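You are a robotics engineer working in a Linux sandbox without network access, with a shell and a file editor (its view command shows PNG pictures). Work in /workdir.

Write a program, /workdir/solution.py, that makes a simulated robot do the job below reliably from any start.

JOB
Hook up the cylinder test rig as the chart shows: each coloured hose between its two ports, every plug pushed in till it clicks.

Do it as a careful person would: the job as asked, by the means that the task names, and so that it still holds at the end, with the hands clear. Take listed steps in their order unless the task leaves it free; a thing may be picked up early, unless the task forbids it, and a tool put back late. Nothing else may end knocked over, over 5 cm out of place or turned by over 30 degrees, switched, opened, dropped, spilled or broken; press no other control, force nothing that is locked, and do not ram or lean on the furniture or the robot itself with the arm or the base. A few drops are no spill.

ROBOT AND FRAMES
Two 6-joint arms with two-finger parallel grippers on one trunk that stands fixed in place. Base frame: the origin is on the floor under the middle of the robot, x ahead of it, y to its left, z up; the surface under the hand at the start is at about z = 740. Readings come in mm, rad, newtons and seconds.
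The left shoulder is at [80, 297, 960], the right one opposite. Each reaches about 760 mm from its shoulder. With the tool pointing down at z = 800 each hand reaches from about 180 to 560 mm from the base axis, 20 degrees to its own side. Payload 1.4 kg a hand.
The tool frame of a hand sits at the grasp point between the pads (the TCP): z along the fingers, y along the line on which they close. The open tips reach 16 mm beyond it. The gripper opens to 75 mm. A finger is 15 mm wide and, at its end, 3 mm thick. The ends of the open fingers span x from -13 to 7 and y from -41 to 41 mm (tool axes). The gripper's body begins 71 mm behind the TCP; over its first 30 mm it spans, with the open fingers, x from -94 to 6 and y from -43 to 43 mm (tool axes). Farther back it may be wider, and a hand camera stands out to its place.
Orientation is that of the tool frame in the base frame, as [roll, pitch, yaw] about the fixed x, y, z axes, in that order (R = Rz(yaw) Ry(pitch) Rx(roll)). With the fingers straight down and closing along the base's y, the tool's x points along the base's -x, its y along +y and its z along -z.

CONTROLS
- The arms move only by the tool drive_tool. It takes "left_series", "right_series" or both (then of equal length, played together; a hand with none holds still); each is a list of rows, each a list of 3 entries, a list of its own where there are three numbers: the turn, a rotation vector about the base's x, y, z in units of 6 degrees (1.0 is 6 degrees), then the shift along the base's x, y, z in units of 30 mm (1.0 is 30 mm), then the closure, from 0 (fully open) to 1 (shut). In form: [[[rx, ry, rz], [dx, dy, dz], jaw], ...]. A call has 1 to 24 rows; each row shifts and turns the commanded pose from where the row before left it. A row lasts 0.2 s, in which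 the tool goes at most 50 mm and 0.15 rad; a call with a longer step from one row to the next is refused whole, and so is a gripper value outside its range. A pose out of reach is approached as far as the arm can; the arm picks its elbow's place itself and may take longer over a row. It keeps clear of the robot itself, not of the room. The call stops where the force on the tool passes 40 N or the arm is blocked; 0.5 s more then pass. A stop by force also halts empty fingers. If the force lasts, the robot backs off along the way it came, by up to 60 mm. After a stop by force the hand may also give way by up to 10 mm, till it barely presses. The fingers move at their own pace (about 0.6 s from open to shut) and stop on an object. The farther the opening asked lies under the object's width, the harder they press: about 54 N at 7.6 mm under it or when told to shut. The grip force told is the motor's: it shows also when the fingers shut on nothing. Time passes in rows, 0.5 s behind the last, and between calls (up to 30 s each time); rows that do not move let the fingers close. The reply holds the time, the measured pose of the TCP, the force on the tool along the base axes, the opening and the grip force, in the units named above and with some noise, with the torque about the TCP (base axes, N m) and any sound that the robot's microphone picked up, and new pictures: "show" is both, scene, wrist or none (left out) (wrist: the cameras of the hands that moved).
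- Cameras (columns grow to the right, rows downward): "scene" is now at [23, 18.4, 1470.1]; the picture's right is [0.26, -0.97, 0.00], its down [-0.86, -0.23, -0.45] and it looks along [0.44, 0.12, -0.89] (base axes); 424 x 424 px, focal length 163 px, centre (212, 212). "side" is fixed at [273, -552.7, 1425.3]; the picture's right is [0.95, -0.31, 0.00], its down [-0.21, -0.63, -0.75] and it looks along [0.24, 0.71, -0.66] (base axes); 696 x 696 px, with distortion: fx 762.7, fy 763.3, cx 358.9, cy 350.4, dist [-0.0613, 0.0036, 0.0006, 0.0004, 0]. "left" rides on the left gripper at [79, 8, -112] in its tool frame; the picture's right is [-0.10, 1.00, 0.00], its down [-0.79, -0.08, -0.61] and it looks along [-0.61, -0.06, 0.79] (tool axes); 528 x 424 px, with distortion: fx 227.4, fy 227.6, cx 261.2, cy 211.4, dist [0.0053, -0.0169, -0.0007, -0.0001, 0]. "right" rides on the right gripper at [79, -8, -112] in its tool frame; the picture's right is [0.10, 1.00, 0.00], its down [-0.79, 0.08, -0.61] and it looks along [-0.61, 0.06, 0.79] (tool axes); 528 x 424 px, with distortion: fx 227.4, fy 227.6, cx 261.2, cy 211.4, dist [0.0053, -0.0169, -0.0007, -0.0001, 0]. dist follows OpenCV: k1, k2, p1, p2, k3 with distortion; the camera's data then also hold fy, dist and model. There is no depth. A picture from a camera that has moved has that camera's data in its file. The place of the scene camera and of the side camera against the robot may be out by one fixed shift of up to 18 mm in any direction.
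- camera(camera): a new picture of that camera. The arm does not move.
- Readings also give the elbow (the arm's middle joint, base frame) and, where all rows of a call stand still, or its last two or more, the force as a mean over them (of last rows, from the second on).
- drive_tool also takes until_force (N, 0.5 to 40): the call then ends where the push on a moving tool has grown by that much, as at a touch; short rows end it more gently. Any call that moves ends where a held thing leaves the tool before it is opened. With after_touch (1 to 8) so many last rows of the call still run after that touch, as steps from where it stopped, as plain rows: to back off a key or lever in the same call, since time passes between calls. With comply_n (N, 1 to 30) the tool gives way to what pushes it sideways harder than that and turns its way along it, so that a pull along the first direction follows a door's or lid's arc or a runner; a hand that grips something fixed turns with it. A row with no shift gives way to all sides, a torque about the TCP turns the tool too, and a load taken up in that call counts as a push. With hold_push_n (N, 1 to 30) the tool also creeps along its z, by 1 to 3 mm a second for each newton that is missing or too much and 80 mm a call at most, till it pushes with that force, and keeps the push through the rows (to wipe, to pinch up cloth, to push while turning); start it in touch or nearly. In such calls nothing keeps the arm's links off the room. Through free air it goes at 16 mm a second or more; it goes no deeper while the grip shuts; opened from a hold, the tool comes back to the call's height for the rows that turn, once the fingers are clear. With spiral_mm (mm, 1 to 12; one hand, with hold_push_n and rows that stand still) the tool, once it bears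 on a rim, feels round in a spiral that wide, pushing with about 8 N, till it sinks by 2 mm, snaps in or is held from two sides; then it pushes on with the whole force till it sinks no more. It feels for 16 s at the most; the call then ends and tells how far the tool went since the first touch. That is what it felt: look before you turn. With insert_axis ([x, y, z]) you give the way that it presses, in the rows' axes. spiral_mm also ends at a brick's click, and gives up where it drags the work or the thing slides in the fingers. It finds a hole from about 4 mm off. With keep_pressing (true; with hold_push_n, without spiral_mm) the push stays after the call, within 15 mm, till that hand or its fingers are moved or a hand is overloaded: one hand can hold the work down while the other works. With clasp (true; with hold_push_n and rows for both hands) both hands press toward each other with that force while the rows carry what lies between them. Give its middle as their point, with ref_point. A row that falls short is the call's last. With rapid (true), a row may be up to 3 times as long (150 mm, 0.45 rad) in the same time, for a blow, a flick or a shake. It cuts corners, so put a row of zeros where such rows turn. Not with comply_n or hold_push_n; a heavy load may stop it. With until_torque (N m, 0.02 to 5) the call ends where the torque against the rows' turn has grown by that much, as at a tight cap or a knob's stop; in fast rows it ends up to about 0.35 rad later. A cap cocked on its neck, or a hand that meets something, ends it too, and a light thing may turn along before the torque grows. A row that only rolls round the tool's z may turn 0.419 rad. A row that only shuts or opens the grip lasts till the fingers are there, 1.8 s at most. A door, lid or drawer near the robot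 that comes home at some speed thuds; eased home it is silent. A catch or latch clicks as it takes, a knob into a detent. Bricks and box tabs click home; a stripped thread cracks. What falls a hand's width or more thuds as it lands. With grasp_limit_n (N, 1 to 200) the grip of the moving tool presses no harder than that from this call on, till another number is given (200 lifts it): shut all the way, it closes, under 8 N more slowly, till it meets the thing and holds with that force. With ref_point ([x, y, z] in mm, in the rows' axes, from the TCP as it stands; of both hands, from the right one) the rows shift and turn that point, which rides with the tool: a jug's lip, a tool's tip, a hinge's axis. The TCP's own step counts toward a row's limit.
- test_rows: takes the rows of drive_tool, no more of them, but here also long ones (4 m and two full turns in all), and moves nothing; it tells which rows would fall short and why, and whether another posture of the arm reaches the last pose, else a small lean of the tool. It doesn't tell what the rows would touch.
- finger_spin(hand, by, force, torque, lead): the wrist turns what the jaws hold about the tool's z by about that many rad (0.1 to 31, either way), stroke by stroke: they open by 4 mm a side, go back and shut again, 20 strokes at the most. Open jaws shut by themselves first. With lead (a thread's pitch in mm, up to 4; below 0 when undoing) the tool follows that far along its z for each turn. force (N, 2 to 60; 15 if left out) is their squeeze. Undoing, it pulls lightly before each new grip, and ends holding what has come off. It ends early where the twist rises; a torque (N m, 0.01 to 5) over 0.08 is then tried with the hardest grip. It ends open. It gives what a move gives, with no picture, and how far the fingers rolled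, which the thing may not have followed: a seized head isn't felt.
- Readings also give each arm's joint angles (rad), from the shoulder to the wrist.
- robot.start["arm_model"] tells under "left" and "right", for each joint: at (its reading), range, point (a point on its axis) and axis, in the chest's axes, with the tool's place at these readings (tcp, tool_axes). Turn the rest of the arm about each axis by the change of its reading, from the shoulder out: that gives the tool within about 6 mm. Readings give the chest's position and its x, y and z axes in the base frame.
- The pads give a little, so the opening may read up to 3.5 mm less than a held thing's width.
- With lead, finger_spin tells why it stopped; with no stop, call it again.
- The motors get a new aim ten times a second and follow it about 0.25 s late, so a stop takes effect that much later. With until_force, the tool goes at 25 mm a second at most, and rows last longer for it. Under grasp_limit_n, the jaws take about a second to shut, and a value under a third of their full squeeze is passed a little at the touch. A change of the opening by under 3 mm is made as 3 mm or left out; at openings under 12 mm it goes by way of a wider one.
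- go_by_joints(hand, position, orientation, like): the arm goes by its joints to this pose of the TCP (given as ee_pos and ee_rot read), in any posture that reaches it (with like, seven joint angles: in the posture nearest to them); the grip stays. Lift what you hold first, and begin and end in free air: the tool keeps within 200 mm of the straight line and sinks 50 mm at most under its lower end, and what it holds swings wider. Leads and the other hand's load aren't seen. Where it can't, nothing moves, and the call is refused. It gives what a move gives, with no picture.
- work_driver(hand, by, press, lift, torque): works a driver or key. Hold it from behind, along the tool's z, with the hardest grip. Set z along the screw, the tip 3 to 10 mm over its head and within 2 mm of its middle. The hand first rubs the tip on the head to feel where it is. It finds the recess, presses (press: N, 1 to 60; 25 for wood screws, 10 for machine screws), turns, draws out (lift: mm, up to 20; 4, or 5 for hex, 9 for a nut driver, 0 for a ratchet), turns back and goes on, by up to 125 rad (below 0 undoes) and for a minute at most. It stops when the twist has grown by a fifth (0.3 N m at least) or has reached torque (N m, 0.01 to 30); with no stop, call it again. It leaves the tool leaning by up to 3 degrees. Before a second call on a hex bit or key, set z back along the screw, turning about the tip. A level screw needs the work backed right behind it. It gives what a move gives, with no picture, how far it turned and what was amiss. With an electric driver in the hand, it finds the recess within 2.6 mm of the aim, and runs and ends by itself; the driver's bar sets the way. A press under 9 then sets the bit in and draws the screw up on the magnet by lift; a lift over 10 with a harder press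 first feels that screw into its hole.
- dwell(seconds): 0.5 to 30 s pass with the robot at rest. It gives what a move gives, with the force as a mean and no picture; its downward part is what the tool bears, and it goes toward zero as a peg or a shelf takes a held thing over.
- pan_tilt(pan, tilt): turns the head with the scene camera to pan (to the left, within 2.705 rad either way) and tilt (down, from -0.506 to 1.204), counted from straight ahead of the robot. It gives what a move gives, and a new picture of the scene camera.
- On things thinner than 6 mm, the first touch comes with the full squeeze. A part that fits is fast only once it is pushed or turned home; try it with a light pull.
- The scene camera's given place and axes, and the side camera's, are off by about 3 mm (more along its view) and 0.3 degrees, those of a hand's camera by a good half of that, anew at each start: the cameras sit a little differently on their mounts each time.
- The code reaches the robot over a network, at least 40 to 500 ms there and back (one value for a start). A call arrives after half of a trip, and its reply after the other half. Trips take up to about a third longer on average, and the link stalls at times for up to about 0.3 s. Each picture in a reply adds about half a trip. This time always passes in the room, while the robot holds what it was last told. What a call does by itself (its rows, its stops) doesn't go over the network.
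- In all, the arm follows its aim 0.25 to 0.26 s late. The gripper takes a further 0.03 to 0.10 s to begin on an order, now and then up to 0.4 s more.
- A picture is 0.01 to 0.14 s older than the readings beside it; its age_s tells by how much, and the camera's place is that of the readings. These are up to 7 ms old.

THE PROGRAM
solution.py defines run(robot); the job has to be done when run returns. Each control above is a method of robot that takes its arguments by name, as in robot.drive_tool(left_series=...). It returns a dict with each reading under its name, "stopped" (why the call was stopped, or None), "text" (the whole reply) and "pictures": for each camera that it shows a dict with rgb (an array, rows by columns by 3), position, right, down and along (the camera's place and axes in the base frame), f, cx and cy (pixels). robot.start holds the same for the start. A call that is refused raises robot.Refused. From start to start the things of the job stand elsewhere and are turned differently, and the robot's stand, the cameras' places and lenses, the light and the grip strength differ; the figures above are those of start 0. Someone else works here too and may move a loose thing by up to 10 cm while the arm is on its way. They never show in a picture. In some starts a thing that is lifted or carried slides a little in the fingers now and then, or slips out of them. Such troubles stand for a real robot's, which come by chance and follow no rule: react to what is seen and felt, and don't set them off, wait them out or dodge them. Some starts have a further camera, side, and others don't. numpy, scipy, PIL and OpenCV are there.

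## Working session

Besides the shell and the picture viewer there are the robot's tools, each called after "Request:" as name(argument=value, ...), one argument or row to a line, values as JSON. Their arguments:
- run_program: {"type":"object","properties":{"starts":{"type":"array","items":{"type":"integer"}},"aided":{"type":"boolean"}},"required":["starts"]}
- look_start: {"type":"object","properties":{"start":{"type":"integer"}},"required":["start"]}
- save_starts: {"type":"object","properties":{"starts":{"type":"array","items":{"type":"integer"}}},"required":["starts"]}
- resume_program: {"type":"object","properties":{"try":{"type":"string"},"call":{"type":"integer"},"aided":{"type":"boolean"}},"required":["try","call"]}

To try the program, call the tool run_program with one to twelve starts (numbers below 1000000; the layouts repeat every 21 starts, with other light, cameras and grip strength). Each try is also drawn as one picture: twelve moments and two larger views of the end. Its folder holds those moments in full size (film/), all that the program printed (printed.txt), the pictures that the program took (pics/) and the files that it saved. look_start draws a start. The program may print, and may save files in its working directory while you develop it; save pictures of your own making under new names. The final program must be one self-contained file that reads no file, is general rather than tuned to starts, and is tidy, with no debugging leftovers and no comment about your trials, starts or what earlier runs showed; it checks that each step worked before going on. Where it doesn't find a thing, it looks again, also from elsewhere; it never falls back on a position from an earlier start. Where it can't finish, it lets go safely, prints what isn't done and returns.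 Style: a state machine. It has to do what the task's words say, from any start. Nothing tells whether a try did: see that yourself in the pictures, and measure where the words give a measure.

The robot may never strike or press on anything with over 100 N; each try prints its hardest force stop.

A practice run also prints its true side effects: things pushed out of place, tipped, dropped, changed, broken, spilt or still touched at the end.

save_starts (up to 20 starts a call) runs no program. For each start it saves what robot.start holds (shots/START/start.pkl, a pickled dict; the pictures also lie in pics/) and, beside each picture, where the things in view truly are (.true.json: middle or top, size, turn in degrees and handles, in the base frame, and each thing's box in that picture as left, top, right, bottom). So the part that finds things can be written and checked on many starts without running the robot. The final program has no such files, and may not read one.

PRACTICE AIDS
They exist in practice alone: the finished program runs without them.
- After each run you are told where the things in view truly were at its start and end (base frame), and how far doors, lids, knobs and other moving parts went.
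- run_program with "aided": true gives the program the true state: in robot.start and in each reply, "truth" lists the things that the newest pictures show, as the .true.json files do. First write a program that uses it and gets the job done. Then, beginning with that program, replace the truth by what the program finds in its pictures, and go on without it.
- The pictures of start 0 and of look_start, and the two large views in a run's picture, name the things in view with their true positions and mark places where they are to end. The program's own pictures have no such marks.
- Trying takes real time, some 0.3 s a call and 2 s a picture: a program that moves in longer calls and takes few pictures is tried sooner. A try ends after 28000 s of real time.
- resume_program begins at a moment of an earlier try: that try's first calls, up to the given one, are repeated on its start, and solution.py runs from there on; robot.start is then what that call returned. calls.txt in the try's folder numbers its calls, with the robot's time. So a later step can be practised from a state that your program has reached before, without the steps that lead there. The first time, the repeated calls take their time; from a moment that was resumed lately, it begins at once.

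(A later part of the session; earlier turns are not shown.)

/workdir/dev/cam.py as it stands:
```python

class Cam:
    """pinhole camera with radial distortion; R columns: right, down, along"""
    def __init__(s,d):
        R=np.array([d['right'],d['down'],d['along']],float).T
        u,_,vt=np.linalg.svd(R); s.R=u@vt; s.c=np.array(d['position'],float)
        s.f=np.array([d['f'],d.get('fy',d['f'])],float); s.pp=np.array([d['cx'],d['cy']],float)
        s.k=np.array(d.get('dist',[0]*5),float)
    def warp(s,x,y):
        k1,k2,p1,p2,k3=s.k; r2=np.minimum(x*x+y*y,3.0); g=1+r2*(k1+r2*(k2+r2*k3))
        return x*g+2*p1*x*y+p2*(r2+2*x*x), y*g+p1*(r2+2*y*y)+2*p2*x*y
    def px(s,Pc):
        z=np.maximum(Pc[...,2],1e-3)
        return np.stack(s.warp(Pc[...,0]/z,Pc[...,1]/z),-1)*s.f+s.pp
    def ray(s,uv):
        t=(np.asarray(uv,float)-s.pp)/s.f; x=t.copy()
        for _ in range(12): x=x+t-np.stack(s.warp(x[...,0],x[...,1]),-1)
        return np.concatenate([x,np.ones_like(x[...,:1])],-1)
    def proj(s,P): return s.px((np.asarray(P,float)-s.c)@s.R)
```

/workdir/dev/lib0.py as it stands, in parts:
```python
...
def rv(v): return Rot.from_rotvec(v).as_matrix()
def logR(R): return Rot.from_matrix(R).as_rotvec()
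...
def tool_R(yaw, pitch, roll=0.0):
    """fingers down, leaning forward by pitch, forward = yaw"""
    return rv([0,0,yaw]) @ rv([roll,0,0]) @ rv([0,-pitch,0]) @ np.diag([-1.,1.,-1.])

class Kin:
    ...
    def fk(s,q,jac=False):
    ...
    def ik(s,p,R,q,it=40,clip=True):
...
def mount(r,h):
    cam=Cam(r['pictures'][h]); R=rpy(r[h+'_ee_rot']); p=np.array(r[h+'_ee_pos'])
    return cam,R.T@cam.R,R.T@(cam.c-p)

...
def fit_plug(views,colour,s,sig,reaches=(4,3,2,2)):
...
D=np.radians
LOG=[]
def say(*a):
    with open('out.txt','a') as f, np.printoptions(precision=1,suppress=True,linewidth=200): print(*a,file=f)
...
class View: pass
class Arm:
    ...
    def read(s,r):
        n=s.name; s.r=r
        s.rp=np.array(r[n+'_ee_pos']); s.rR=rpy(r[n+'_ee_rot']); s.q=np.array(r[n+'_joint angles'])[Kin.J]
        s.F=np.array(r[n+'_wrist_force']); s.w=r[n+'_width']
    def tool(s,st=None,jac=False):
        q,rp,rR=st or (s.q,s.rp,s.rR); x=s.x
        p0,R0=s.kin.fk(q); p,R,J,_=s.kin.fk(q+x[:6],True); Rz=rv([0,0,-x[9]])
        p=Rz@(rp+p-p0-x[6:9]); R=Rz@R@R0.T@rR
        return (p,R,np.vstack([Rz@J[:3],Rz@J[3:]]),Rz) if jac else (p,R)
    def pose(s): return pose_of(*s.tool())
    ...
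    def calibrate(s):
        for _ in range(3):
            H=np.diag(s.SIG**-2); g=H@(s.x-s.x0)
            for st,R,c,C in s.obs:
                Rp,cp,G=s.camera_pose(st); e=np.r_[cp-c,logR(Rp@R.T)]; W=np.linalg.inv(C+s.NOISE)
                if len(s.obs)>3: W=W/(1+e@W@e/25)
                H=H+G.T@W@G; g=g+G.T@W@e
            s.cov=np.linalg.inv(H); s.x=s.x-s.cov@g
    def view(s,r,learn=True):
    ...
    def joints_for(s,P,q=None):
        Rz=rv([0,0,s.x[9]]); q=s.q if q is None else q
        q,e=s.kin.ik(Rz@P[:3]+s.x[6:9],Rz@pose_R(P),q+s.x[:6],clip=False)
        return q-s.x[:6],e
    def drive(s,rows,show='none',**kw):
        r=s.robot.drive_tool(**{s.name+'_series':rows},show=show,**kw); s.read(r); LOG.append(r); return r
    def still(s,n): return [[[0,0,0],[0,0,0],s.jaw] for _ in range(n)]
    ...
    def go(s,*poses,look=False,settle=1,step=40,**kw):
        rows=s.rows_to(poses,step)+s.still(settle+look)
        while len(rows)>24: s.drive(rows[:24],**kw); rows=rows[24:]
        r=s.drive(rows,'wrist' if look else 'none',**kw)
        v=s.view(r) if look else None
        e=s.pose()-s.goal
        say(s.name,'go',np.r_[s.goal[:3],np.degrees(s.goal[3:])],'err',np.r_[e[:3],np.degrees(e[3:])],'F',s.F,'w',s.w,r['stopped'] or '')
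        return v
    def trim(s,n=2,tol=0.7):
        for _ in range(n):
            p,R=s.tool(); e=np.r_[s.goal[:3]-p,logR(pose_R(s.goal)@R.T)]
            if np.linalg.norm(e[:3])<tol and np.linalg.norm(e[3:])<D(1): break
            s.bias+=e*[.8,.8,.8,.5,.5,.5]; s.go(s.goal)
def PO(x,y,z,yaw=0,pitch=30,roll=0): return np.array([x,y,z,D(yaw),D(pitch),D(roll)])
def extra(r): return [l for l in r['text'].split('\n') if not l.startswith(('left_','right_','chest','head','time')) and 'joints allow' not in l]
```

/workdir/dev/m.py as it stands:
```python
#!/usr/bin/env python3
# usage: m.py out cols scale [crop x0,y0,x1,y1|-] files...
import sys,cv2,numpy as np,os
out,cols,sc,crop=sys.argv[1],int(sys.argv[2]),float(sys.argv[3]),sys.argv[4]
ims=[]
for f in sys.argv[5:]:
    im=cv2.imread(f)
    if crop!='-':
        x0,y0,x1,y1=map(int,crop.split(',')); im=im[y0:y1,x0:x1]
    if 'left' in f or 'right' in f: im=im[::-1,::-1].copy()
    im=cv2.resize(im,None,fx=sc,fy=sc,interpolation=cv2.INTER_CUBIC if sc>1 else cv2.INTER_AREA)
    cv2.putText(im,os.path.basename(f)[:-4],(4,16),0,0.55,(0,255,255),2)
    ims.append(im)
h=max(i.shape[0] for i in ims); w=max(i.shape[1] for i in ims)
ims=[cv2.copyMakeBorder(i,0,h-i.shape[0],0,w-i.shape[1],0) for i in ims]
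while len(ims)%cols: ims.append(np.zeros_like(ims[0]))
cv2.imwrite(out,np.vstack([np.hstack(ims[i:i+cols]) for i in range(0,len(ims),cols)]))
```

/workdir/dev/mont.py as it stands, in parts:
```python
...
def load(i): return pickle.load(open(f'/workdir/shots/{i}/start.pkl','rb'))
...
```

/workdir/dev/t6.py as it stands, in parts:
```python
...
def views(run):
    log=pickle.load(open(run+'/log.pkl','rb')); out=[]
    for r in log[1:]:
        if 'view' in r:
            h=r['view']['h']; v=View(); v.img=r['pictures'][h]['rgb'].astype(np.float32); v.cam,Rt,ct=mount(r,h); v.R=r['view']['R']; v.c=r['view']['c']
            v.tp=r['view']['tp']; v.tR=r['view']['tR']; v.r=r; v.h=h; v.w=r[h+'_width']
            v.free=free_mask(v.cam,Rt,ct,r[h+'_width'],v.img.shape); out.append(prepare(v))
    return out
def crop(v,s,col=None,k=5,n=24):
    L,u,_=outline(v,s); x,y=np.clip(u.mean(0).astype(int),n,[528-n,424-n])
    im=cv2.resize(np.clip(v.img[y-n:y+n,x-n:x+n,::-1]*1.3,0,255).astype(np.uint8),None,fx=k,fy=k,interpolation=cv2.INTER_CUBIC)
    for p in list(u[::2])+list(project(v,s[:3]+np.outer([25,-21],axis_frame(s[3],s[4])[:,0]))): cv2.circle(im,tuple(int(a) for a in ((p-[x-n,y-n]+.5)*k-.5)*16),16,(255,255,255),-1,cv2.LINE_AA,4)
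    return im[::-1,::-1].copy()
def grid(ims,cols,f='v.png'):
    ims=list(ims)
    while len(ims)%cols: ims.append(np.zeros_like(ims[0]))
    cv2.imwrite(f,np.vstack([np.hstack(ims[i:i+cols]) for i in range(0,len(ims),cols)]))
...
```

View /workdir/dev/v.png

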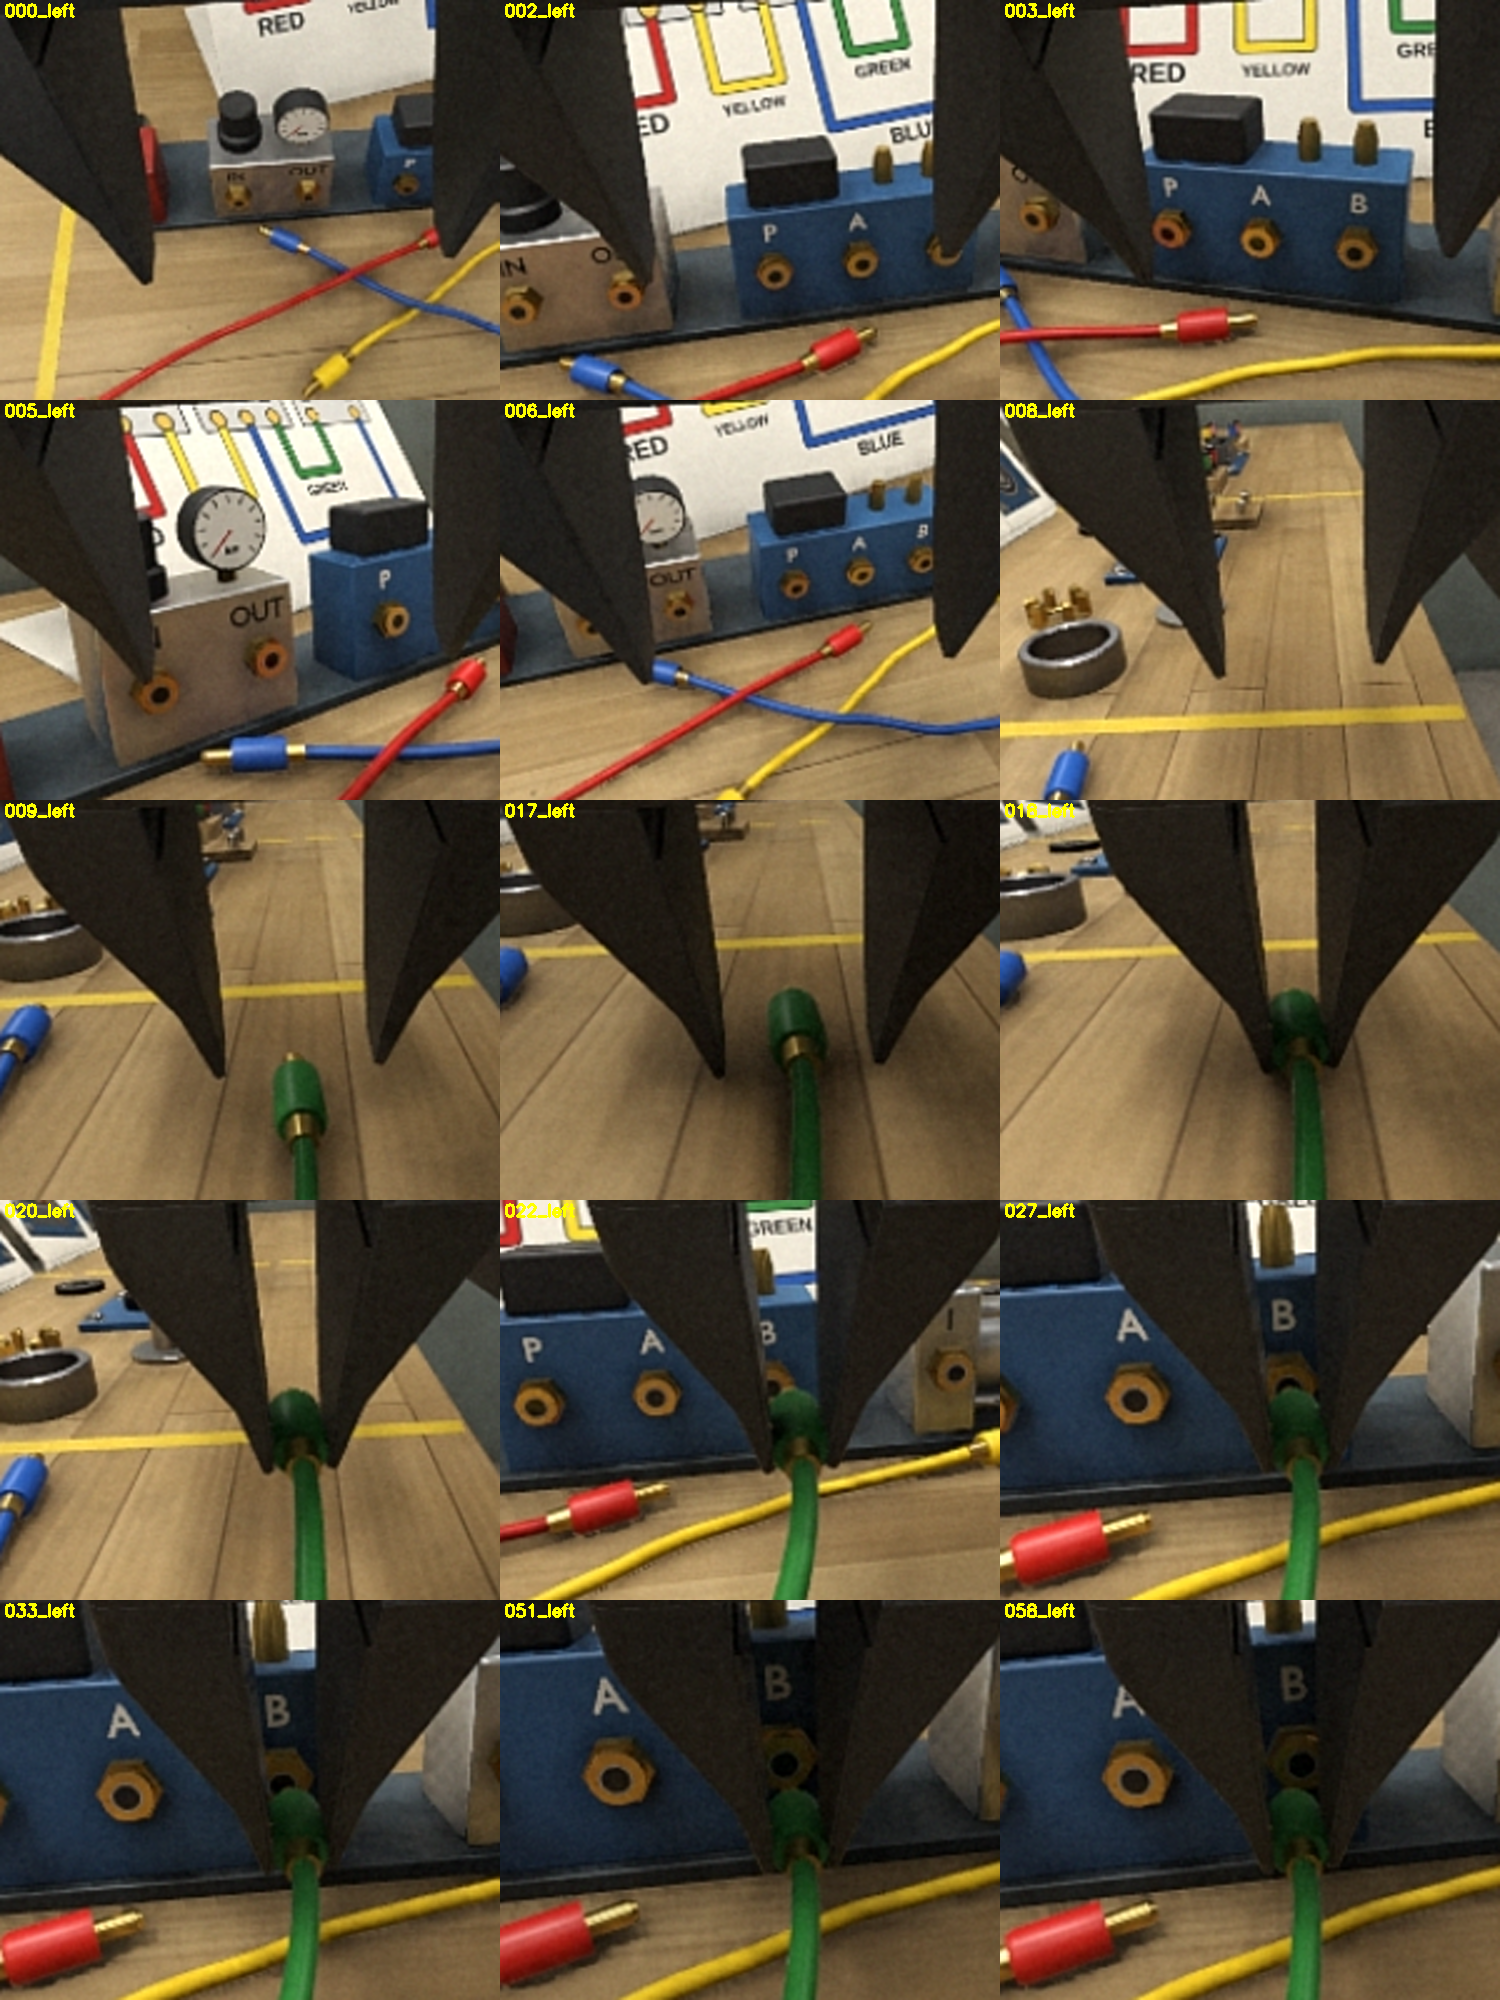

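```bash
cd /workdir/dev; cat base.py cam.py rig.py plug.py arm.py > lib0.py; cat > t7.py <<'E'
from t6 import *
V=views('../runs/005_start0')+views('../runs/006_start0'); ims=[]
def hand_view(v,pitch=30):
    # camera in a level frame at the TCP
    h=View(); h.__dict__.update(v.__dict__); cam,Rt,ct=mount(v.r,v.h); T=tool_R(0,D(pitch)); h.R=T@Rt; h.c=T@ct; return h
for i,v in enumerate(V):
    if i<6: continue
    h=hand_view(v)
    s,q,r=fit_plug([h],'green',np.array([13.7,0,-7.2,0,0]),[4,4,4,.05,.05])
    print(i,v.w,s[:3],np.degrees(s[3:]),round(q,2)); ims.append(crop(h,s,k=7,n=22))
grid(ims,4)
E
python3 t7.py
```

```text
6 38.2 [ 16.8  -0.1 -10.2] [-0.4 -0.6] 0.63
7 13.3 [13.8 -0.6 -9.9] [0.5 0.2] 0.48
8 13.3 [ 15.   -0.6 -10.2] [ 1.  -0.2] 0.48
9 13.3 [13.7 -0.1 -8.7] [-0.8  0.5] 0.41
10 13.3 [14.5 -0.8 -8.9] [ 1.2 -0.5] 0.42
11 13.3 [13.7 -0.3 -8.6] [1.  0.9] 0.54
12 13.3 [15.3 -0.5 -9.6] [0.1 0.8] 0.52
13 13.3 [ 16.   -0.5 -10.2] [0.3 0.7] 0.56
```

View /workdir/dev/v.png

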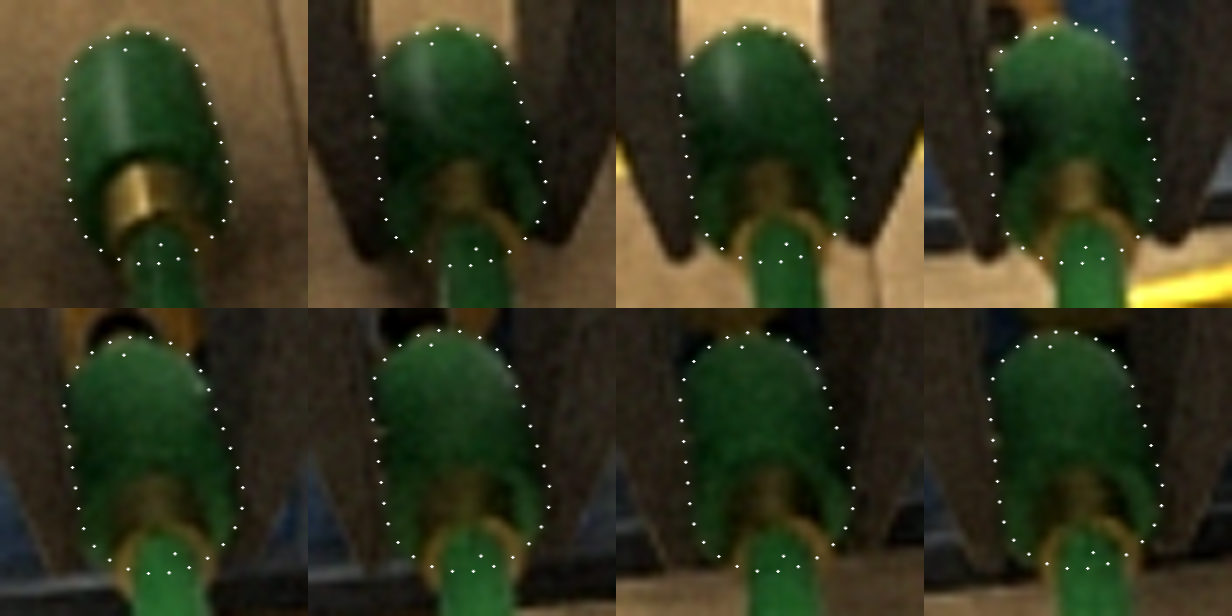

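```bash
cd /workdir/dev; cat > e5.py <<'E'

def run(robot):
    st0=pickle.load(open('/workdir/runs/005_start0/log.pkl','rb'))[0]
    now=robot.start; robot.start=st0
    L=Arm(robot,'left'); L.read(now); L.jaw=1
    L.x,L.obs,L.cp,L.cR,L.bias,L.goal=pickle.load(open('/workdir/runs/005_start0/state.pkl','rb')); L.calibrate()
    def rep(tag):
        P=L.pose(); say(tag,np.r_[P[:3],np.degrees(P[3:])],'F',L.F,'w',L.w,L.r['time_s'],L.r['stopped'],extra(L.r))
    try:
        L.go(PO(-52,-47,48.5,0)); L.trim(); v=L.go(L.goal,look=True); say('tp',v.tp)
        r=L.drive(L.still(3),'wrist',hold_push_n=20,insert_axis=[1,0,0],spiral_mm=4); rep('spiral'); v=L.view(r); say('tp',v.tp)
        say(r['text']); say(list(r))
        LOG.append(robot.camera(camera='side'))
        r=L.drive(L.still(8),'wrist',hold_push_n=28,insert_axis=[1,0,0]); rep('push'); v=L.view(r); say('tp',v.tp)
        for i in range(6):
            L.drive([[[0,0,0],[-0.1,0,0],1]]+L.still(1)); rep('pull')
        r=L.drive(L.still(2),'wrist'); v=L.view(r); say('tp',v.tp)
    finally:
        pickle.dump([robot.start]+LOG,open('log.pkl','wb')); pickle.dump((L.x,L.obs,L.cp,L.cR,L.bias,L.goal),open('state.pkl','wb'))
E
cat lib0.py e5.py > ../solution.py
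```

```text
(no output)
```

Request:
resume_program(
  try="005_start0",
  call=22,
)

```text
start 0: the program ran to its end; ended at 66 s after 14 calls; force stops 0; side effects: green hose b is still touched; picture: runs/007_start0/film.png
truly, at the start (base frame, mm): red air hose middle [399.0, 262.0, 748.0]; red hose plug middle [338.0, 406.0, 747.0], turned -158.0 degrees; red hose plug middle [454.0, 116.0, 748.0], turned 22.0 degrees; yellow air hose middle [423.0, 89.0, 744.0]; yellow hose plug middle [349.0, 226.0, 747.0], turned -146.0 degrees; yellow hose plug middle [475.0, -57.0, 747.0], turned 15.0 degrees; green air hose middle [248.0, 41.0, 744.0]; green hose plug middle [235.0, 197.0, 747.0], turned -178.0 degrees; green hose plug middle [260.0, -114.0, 747.0], turned 5.0 degrees; blue air hose middle [378.0, 49.0, 746.0]; blue hose plug middle [462.0, 247.0, 748.0], turned -33.0 degrees; blue hose plug middle [368.0, -168.0, 748.0], turned -171.0 degrees; teal mailer right inner wall middle [333.0, 506.0, 741.0], turned to 0.0 degrees (shut 90.0, open 0.0); steel tyre middle [403.0, -270.0, 752.0], turned -90.0 degrees; teal mailer right wall top middle [333.0, 535.0, 741.0], turned to 0.0 degrees (shut 90.0, open 0.0); teal mailer right outer wall middle [333.0, 565.0, 741.0], turned to -0.0 degrees (shut 90.0, open 0.0)
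truly, at the end (base frame, mm): red air hose middle [399.0, 262.0, 748.0]; red hose plug middle [454.0, 116.0, 748.0], turned 22.0 degrees; yellow air hose middle [423.0, 89.0, 744.0]; yellow hose plug middle [349.0, 226.0, 747.0], turned -146.0 degrees; yellow hose plug middle [475.0, -57.0, 747.0], turned 15.0 degrees; green air hose middle [307.0, 67.0, 772.0]; green hose plug middle [158.0, 92.0, 737.0], turned 156.0 degrees; green hose plug middle [461.0, 50.0, 785.0], turned -146.0 degrees; blue air hose middle [378.0, 49.0, 746.0]; blue hose plug middle [462.0, 247.0, 748.0], turned -33.0 degrees; blue hose plug middle [368.0, -168.0, 748.0], turned -171.0 degrees; flanged inner race middle [348.0, -350.0, 758.0], turned -90.0 degrees; steel tyre middle [403.0, -270.0, 752.0], turned -90.0 degrees; hose chart middle [732.0, 100.0, 873.0], turned -77.0 degrees; brass cage middle [448.0, -355.0, 749.0], turned -80.0 degrees; roller block middle [373.0, -600.0, 746.0], turned -90.0 degrees
truly, parts that move: teal mailer right inner wall turns from 90 (shut) to 0 (open) degrees: 0 at the start, 0 to 0 on the way, 0 at the end; teal mailer right wall top turns from 90 (shut) to 0 (open) degrees: 0 at the start, 0 to 0 on the way, 0 at the end; teal mailer right outer wall turns from 90 (shut) to 0 (open) degrees: -0 at the start, -0 to -0 on the way, -0 at the end
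```

```bash
cd /workdir; cat runs/007_start0/out.txt; python3 dev/m.py dev/v.png 4 2.5 200,130,340,290 runs/007_start0/pics/0*_left.png; ls runs/007_start0/pics
```

```text
left go [-52.  -47.   48.5   0.   30.    0. ] err [-0.6 -1.   1.   0.1 -0.  -0.3] F [-2.8  2.   0.8] w 13.3 
left go [-52.  -47.   48.5   0.   30.    0. ] err [-0.4 -0.7 -0.6 -0.1 -0.1 -0.1] F [-2.8  1.7  0.6] w 13.3 
left go [-52.  -47.   48.5   0.   30.    0. ] err [ 0.3 -0.3 -0.4 -0.1 -0.  -0. ] F [-1.3  0.5  0.7] w 13.3 
  view left ['OUT', 'P', 'A', '1', '2'] n 180/320 innov [-1.  -1.   0.3] [ 0.   0.3 -0.2]
left go [-52.  -47.   48.5   0.   30.    0. ] err [-0.  -0.2 -0.7 -0.1 -0.1 -0.1] F [-0.3  0.5  0. ] w 13.3 
tp [-53.  -48.2  47.5]
spiral [-38.1 -44.6  55.6  -2.7  16.8   0.8] F [ 0.9 -2.6  2.5] w 13.3 54.0 stopped in row 3 (left hand): it sank and bears again, or is held from two sides; the commanded pose is now the measured one ['the left tool went since the first touch: [6.9, 1.3, 7.0]', 'stopped in row 3 (left hand): it sank and bears again, or is held from two sides; the commanded pose is now the measured one']
  view left ['OUT', 'P', 'A', '1', '2'] n 211/306 innov [-0.9 -1.6  1.1] [ 0.   0.5 -0.2]
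tp [-39.7 -46.   55.9]
time_s: 54.0
left_ee_pos: [449.0, 38.8, 805.1]
left_ee_rot: [-3.129, 0.379, 3.124]
left_wrist_force: [0.9, -2.6, 2.5]
left_mean force: [-10.47, 1.46, 4.73]
left_ft_torque: [0.04, -0.27, 0.05]
left_width: 13.3
left_grip_force: 54.1
left_joint angles: [0.613, 0.744, 0.0, 1.511, 0.56, 1.768, 0.559]
left_elbow: [223.1, 186.2, 1154.0]
right_ee_pos: [298.5, -330.4, 979.8]
right_ee_rot: [-3.14, -0.005, 3.135]
right_wrist_force: [0.2, -0.6, -0.2]
right_mean force: [-0.25, 0.11, 0.13]
right_ft_torque: [0.02, 0.0, -0.04]
right_width: 74.9
right_grip_force: 0.1
right_joint angles: [-0.108, 0.049, 0.0, 1.777, 1.321, 1.573, -0.099]
right_elbow: [92.9, -304.0, 1224.1]
left joints allow a turn about the tool's z of: [2.618, -1.396]
the left tool went since the first touch: [6.9, 1.3, 7.0]
chest position: [-0.1, 0.1, 960.0]
chest axes: [[1.0, 0.0, 0.0001], [0.0, 1.0, 0.0], [-0.0001, 0.0, 1.0]]
head pan, tilt: [0.26, 1.1]
stopped in row 3 (left hand): it sank and bears again, or is held from two sides; the commanded pose is now the measured one
['stopped', 'text', 'time_s', 'left_ee_pos', 'left_ee_rot', 'left_wrist_force', 'left_mean force', 'left_ft_torque', 'left_width', 'left_grip_force', 'left_joint angles', 'left_elbow', 'right_ee_pos', 'right_ee_rot', 'right_wrist_force', 'right_mean force', 'right_ft_torque', 'right_width', 'right_grip_force', 'right_joint angles', 'right_elbow', "left joints allow a turn about the tool's z of", 'the left tool went since the first touch', 'chest position', 'chest axes', 'head pan, tilt', 'stopped in row 3 (left hand)', 'pictures', 'view']
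push [-33.5 -41.7  56.2  -2.7   7.1   0.3] F [-17.1  -0.1   5.9] w 13.7 56.9 None []
  view left ['P', 'A', '1'] n 175/252 innov [-1.6 -4.5  1.3] [0.2 0.7 0. ]
tp [-36.3 -45.2  56.8]
pull [-34.6 -42.2  56.7  -2.7   7.1   0.1] F [-7.6 -4.6  9.3] w 13.3 58.4 None []
pull [-35.  -42.3  56.7  -2.8   7.6  -0.2] F [-7.3 -4.4  8.7] w 13.7 59.5 None []
pull [-35.3 -42.5  56.3  -2.8   8.2  -0.5] F [-6.4 -3.   7.6] w 13.7 60.7 None []
pull [-35.7 -42.6  55.9  -2.9   8.6  -0.3] F [-6.3 -3.5  8.3] w 13.7 61.8 None []
pull [-36.2 -42.6  55.9  -3.1   9.3  -0.2] F [-5.6 -2.8  7. ] w 13.7 63.0 None []
pull [-36.5 -42.7  55.7  -3.1  10.1  -0.1] F [-3.4 -3.8  5.8] w 13.7 64.2 None []
  view left ['P', 'A', '1', '2'] n 206/302 innov [-1.3 -0.9  0.9] [-0.4  0.5 -0.3]
tp [-38.6 -44.3  56.4]
030_side.json
030_side.png
034_left.json
034_left.png
036_left.json
036_left.png
038_side.json
038_side.png
039_left.json
039_left.png
047_left.json
047_left.png
```

View /workdir/dev/v.png

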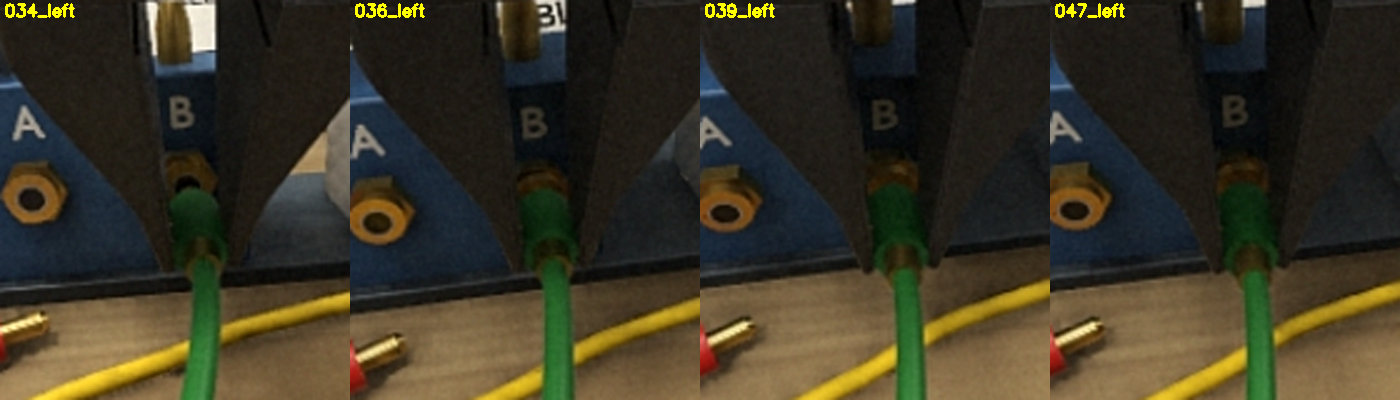

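```bash
cd /workdir/dev; cat > e6.py <<'E'

KJ=np.array([80,80,80,10,10,10.])*1000
def run(robot):
    st0=pickle.load(open('/workdir/runs/005_start0/log.pkl','rb'))[0]
    now=robot.start; robot.start=st0
    L=Arm(robot,'left'); L.read(now); L.jaw=1
    L.x,L.obs,L.cp,L.cR,L.bias,L.goal=pickle.load(open('/workdir/runs/005_start0/state.pkl','rb')); L.calibrate()
    T=tool_R(0,D(30)); tip=T.T@[37,-0.5,-8.2]
    def rep(tag):
        p,R=L.tool(); P=L.pose(); qc,_=L.kin.ik(L.cp-L.bias[:3],rv(-L.bias[3:])@L.cR,L.q,clip=False); J=L.kin.fk(L.q,True)[2]
        W=np.r_[L.r.get('left_mean force',L.F),np.array(L.r['left_ft_torque'])*1000]
        say(tag,'tip',p+R@tip,np.degrees(P[3:]),'F',W[:3],'dq',np.degrees(qc-L.q),'tau',-J.T@W/100,L.r['stopped'] or '',extra(L.r))
    def press(t,F,M=np.zeros(3),n=1):
        P=PO(*(t-T@tip),0); q,_=L.joints_for(P); J=L.kin.fk(q,True)[2]; F=np.array(F,float)
        q=q+J.T@np.r_[F,np.cross(T@tip,F)+M]/KJ; p,R=L.kin.fk(q); p=p+L.bias[:3]; R=rv(L.bias[3:])@R
        dp=p-L.cp; dr=logR(R@L.cR.T); m=max(n,int(np.ceil(max(np.linalg.norm(dp)/49,np.linalg.norm(dr)/0.147))))
        L.cp,L.cR=p,R; L.drive([[list(dr/m/D(6)),list(dp/m/30),1]]*m+L.still(2))
    try:
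        L.go(PO(-52,-47,48.5,0)); L.trim(); v=L.go(L.goal,look=True); say('tp',v.tp); rep('start')
        t=np.array([-14,-47.3,40.3])
        for x in (-13,-11,-9,-7,-5):
            t[0]=x; press(t,[0,0,0]); rep(x)
        L.view(L.drive(L.still(2),'wrist'))
        for f in range(2,31,2):
            p,R=L.tool(); t[0]=(p+R@tip)[0]+2
            press(t,[f,0,0],n=2); rep('F%d'%f)
            if 'click' in L.r['text']: say(L.r['text']); break
        r=L.drive(L.still(2),'wrist'); v=L.view(r); say('tp',v.tp)
        LOG.append(robot.camera(camera='side'))
        for f in (5,0,-3,-6,-9):
            p,R=L.tool(); press(p+R@tip,[f,0,0],n=3); rep('F%d'%f)
        r=L.drive(L.still(2),'wrist'); v=L.view(r); say('tp',v.tp)
    finally:
        pickle.dump([robot.start]+LOG,open('log.pkl','wb')); pickle.dump((L.x,L.obs,L.cp,L.cR,L.bias,L.goal),open('state.pkl','wb'))
E
cat lib0.py e6.py > ../solution.py
```

```text
(no output)
```

Request:
resume_program(
  try="005_start0",
  call=22,
)

```text
start 0: the program ran to its end; ended at 87 s after 32 calls; force stops 4, the hardest at 48 N; side effects: green hose b is still touched; picture: runs/008_start0/film.png
truly, at the start (base frame, mm): red air hose middle [399.0, 262.0, 748.0]; red hose plug middle [338.0, 406.0, 747.0], turned -158.0 degrees; red hose plug middle [454.0, 116.0, 748.0], turned 22.0 degrees; yellow air hose middle [423.0, 89.0, 744.0]; yellow hose plug middle [349.0, 226.0, 747.0], turned -146.0 degrees; yellow hose plug middle [475.0, -57.0, 747.0], turned 15.0 degrees; green air hose middle [248.0, 41.0, 744.0]; green hose plug middle [235.0, 197.0, 747.0], turned -178.0 degrees; green hose plug middle [260.0, -114.0, 747.0], turned 5.0 degrees; blue air hose middle [378.0, 49.0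, 746.0]; blue hose plug middle [462.0, 247.0, 748.0], turned -33.0 degrees; blue hose plug middle [368.0, -168.0, 748.0], turned -171.0 degrees; teal mailer right inner wall middle [333.0, 506.0, 741.0], turned to 0.0 degrees (shut 90.0, open 0.0); steel tyre middle [403.0, -270.0, 752.0], turned -90.0 degrees; teal mailer right wall top middle [333.0, 535.0, 741.0], turned to 0.0 degrees (shut 90.0, open 0.0); teal mailer right outer wall middle [333.0, 565.0, 741.0], turned to -0.0 degrees (shut 90.0, open 0.0)
truly, at the end (base frame, mm): red air hose middle [400.0, 263.0, 748.0]; red hose plug middle [455.0, 116.0, 748.0], turned 22.0 degrees; yellow air hose middle [423.0, 89.0, 744.0]; yellow hose plug middle [475.0, -57.0, 747.0], turned 15.0 degrees; green air hose middle [309.0, 60.0, 750.0]; green hose plug middle [156.0, 88.0, 741.0], turned 121.0 degrees; green hose plug middle [461.0, 49.0, 777.0], turned -37.0 degrees; blue air hose middle [378.0, 49.0, 745.0]; blue hose plug middle [462.0, 247.0, 748.0], turned -32.0 degrees; blue hose plug middle [367.0, -168.0, 748.0], turned -171.0 degrees; flanged inner race middle [348.0, -350.0, 758.0], turned -90.0 degrees; steel tyre middle [403.0, -270.0, 752.0], turned -90.0 degrees; brass cage middle [448.0, -355.0, 749.0], turned -80.0 degrees; hose chart middle [732.0, 100.0, 873.0], turned -77.0 degrees; roller block middle [373.0, -600.0, 746.0], turned -90.0 degrees; leaflet middle [677.0, -465.0, 873.0], turned -90.0 degrees
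truly, parts that move: teal mailer right inner wall turns from 90 (shut) to 0 (open) degrees: 0 at the start, 0 to 0 on the way, 0 at the end; teal mailer right wall top turns from 90 (shut) to 0 (open) degrees: 0 at the start, 0 to 0 on the way, 0 at the end; teal mailer right outer wall turns from 90 (shut) to 0 (open) degrees: -0 at the start, -0 to -0 on the way, -0 at the end
```

```bash
cd /workdir; cat runs/008_start0/out.txt; python3 dev/m.py dev/v.png 4 2.5 200,130,340,290 runs/008_start0/pics/0*_left.png
```

```text
left go [-52.  -47.   48.5   0.   30.    0. ] err [-0.6 -1.   1.   0.1 -0.  -0.3] F [-2.8  2.   0.8] w 13.3 
left go [-52.  -47.   48.5   0.   30.    0. ] err [-0.4 -0.4  0.2 -0.1 -0.  -0.1] F [-1.8  0.7  0.5] w 13.3 
  view left ['OUT', 'P', 'A', '1', '2'] n 177/314 innov [-0.8 -1.1  0.3] [ 0.   0.3 -0.2]
left go [-52.  -47.   48.5   0.   30.    0. ] err [-0.7 -0.5 -0.1 -0.2 -0.  -0.1] F [-2.9  1.2  0.7] w 13.3 
tp [-53.5 -48.5  48.2]
start tip [-15.7 -48.1  40.1] [-0.2 30.  -0.1] F [-1.8  1.   0.7] dq [-0.   0.   0.   0.1  0.1  0.1] tau [-0.7  0.1 -5.4 -3.7 -0.1  0.2]  []
-13 tip [-13.9 -48.1  40.2] [-0.1 30.1 -0.1] F [-3.2  1.9  0.6] dq [-0.1  0.1 -0.3  0.3  0.1 -0. ] tau [ -1.1  -2.6 -11.4  -7.1   0.3   0.3]  []
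-11 tip [-12.4 -47.4  38.9] [-0.1 29.9  0. ] F [-2.9  2.1  0.8] dq [-0.1  0.  -0.4  0.3 -0.   0. ] tau [  0.5  -2.2 -11.2  -7.3  -0.5   0.8]  []
-9 tip [-11.2 -47.3  39.5] [-0.1 29.8  0.1] F [-3.3  2.2  0.7] dq [-0.2  0.2 -0.3  0.   0.  -0.1] tau [ -0.4  -3.4 -12.9  -8.4  -0.2   1.1]  []
-7 tip [ -9.8 -47.5  39.2] [-0.1 29.8  0.1] F [-3.4  2.   0.4] dq [-0.3  0.1 -0.5  0.2 -0.  -0.1] tau [ -1.3  -4.  -13.   -8.1   0.1   0.6]  []
-5 tip [ -9.5 -47.3  38.7] [-0.3 29.4  0.4] F [-5.3  2.5  3.8] dq [-0.3  0.1 -0.2 -0.5  0.  -0.1] tau [-4.2  9.3 -8.8 -8.3 -0.5  0.7]  []
  view left ['OUT', 'P', 'A', '1', '2'] n 178/311 innov [-1.2 -1.1  0.4] [ 0.   0.1 -0.2]
F2 tip [ -8.9 -47.   40.1] [-0.3 29.5  0.3] F [-3.  -0.9  1.9] dq [-0.4 -0.3 -0.  -2.9  1.3  0.2] tau [-11.6   5.4  -1.4  -2.7   3.3   0.1]  []
F4 tip [ -5.4 -46.2  42.3] [ 0.1 30.   0.2] F [-4.8 -0.8 -2.1] dq [-0.5 -0.3 -0.5 -4.8  2.2  0.2] tau [-15.7 -15.8 -19.5 -10.4   6.5   0. ]  []
F6 tip [ -3.1 -45.3  42.4] [ 0.2 29.3 -0.2] F [-11.9   1.8  -3.5] dq [-0.7 -0.3 -0.7 -7.7  3.8 -0.1] tau [-23.7 -32.7 -49.8 -27.5   9.8   0.7]  []
F8 tip [  1.6 -44.6  43.4] [ 0.5 29.3 -0.8] F [-11.2  -0.3  -5.3] dq [-0.6 -0.5 -1.  -9.4  5.4 -0. ] tau [-30.2 -39.3 -49.8 -26.4  12.6   0.4]  []
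F10 tip [  4.  -43.7  43.7] [ 0.6 28.4 -0.8] F [-18.1   2.   -6.3] dq [ -0.9  -0.7  -1.  -12.9   7.   -0.3] tau [-39.3 -53.8 -77.2 -42.3  16.3   0.9]  []
F12 tip [  5.3 -42.8  44.1] [ 0.8 28.  -0.6] F [-22.6   2.2  -5.6] dq [ -1.2  -0.8  -1.2 -15.8   8.1  -0.4] tau [-49.7 -56.9 -89.2 -50.8  19.2   1.2]  []
F14 tip [  6.8 -42.1  44.5] [ 0.8 27.3 -1.1] F [-26.1   2.   -6.9] dq [ -1.2  -0.9  -1.3 -18.7   9.9  -0.3] tau [ -59.3  -67.4 -103.4  -58.6   23.4    1. ]  []
F16 tip [  8.2 -41.4  45.4] [ 1.  27.  -1.4] F [-28.    0.3  -9.3] dq [ -1.3  -0.9  -1.7 -21.1  11.5  -0.3] tau [ -70.7  -79.8 -113.2  -62.8   27.7    0.6]  []
F18 tip [  1.8 -45.4  41.6] [ 0.2 25.3 -2.4] F [-32.1  -0.   -9.7] dq [ -1.9  -1.1  -2.5 -23.8  14.4  -0.4] tau [ -84.2  -82.3 -121.7  -66.2   29.2    1.3] stopped in row 4 (left hand): the arm was blocked; the commanded pose is now the measured one ['stops so far: 1', 'stopped in row 4 (left hand): the arm was blocked; the commanded pose is now the measured one']
F20 tip [  0.4 -45.8  44. ] [ 0.6 26.1 -3.7] F [  5.3  -7.5 -14.9] dq [ -1.6  -0.9  -3.4 -24.2  16.2  -0.6] tau [-17.2 -55.  -13.2   6.4   9.5  -1.6]  ['stops so far: 1']
F22 tip [  1.  -45.5  46.8] [ 1.2 26.6 -5.1] F [  9.2 -11.3 -25.8] dq [ -1.6  -0.5  -4.8 -24.8  17.9  -1.1] tau [-22.2 -97.6 -28.2   6.8  13.8  -2.9]  ['stops so far: 1']
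F24 tip [  2.1 -44.4  49.4] [ 1.8 27.  -5.9] F [ 10.4 -13.9 -32.4] dq [ -1.8   0.2  -6.2 -26.2  19.2  -1.7] tau [ -30.3 -122.7  -38.4    7.1   17.1   -3.2]  ['stops so far: 1']
F26 tip [ -0.7 -45.8  44.7] [ 1.7 26.3 -6.9] F [ 11.7 -18.7 -34.3] dq [ -2.1  -0.1  -7.6 -27.4  21.5  -1.9] tau [ -42.8 -121.3  -25.7   16.9   17.9   -5.6] stopped in row 4 (left hand): the force on the tool passed its limit at 40 N (the readings are from after the stop); the commanded pose is now the measured one ['stops so far: 2, the hardest at 40 N', 'stopped in row 4 (left hand): the force on the tool passed its limit at 40 N (the readings are from after the stop); the commanded pose is now the measured one']
F28 tip [ -0.1 -45.8  47.6] [ 1.8 27.1 -8.3] F [ 12.  -10.8 -26.5] dq [ -2.    0.4  -9.  -27.6  23.3  -1.9] tau [-12.7 -96.3 -22.4   9.5   7.9  -1.7]  ['stops so far: 2, the hardest at 40 N']
F30 tip [ -1.5 -46.1  44.7] [ 1.8 27.1 -9.1] F [  2.7  -2.4 -12. ] dq [ -2.2   0.4 -10.8 -28.1  25.1  -2.1] tau [ -3.2 -47.8 -22.4  -3.2   1.9   0.5] stopped in row 3 (left hand): the force on the tool passed its limit at 40 N (the readings are from after the stop); the commanded pose is now the measured one ['stops so far: 3, the hardest at 40 N', 'stopped in row 3 (left hand): the force on the tool passed its limit at 40 N (the readings are from after the stop); the commanded pose is now the measured one']
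  view left ['P', 'A', '1', '2'] n 193/319 innov [-1.1 -1.2 -0.7] [ 0.2  0.4 -0.2]
tp [-39.9 -46.7  52.6]
F5 tip [ -6.4 -52.3  24.7] [ 0.  24.7 -4.4] F [2.  0.4 5.5] dq [ 1.  -3.2  0.4 -5.8  9.7 -0.8] tau [ 7.4 25.2 19.1  5.8 -2.6 -0.5] stopped in row 4 (left hand): the force on the tool passed its limit at 48 N (the readings are from after the stop); the commanded pose is now the measured one ['stops so far: 4, the hardest at 48 N', 'stopped in row 4 (left hand): the force on the tool passed its limit at 48 N (the readings are from after the stop); the commanded pose is now the measured one']
F0 tip [ -6.4 -51.   23.9] [ 0.  26.6 -1.6] F [-5.8 10.  38.2] dq [ 1.6 -0.5  2.2 -3.4  3.5  0. ] tau [ 23.3 150.1  65.    3.4 -15.4   3.4] stopped in row 5 (left hand): the force on the tool passed its limit at 44 N (the readings are from after the stop); the commanded pose is now the measured one ['stops so far: 5, the hardest at 48 N', 'stopped in row 5 (left hand): the force on the tool passed its limit at 44 N (the readings are from after the stop); the commanded pose is now the measured one']
F-3 tip [ -9.  -51.6  23. ] [-0.2 26.7 -1.6] F [ 4.7  0.9 10.8] dq [ 1.7  0.   2.4  0.   1.9 -0. ] tau [15.8 51.7 40.6 14.1 -7.4  0.5]  ['stops so far: 5, the hardest at 48 N']
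F-6 tip [-12.1 -51.9  20.6] [-0.5 27.1 -0.8] F [ 7.3  2.7 14.6] dq [ 2.   0.1  3.   3.3 -0.6  0.1] tau [ 30.2  71.   55.4  19.9 -13.6   0.6]  ['stops so far: 5, the hardest at 48 N']
F-9 tip [-14.9 -51.7  17.8] [-0.6 27.9  0.1] F [10.   3.6 19.7] dq [ 2.2  0.4  3.3  7.1 -3.4  0.4] tau [ 41.7  97.1  76.1  28.6 -19.7  -0. ]  ['stops so far: 5, the hardest at 48 N']
  view left [] n 63/128 innov [ 1.  -0.6 -0.8] [ 0.4 -0.3 -0.1]
tp [-50.3 -51.1  27.2]
```

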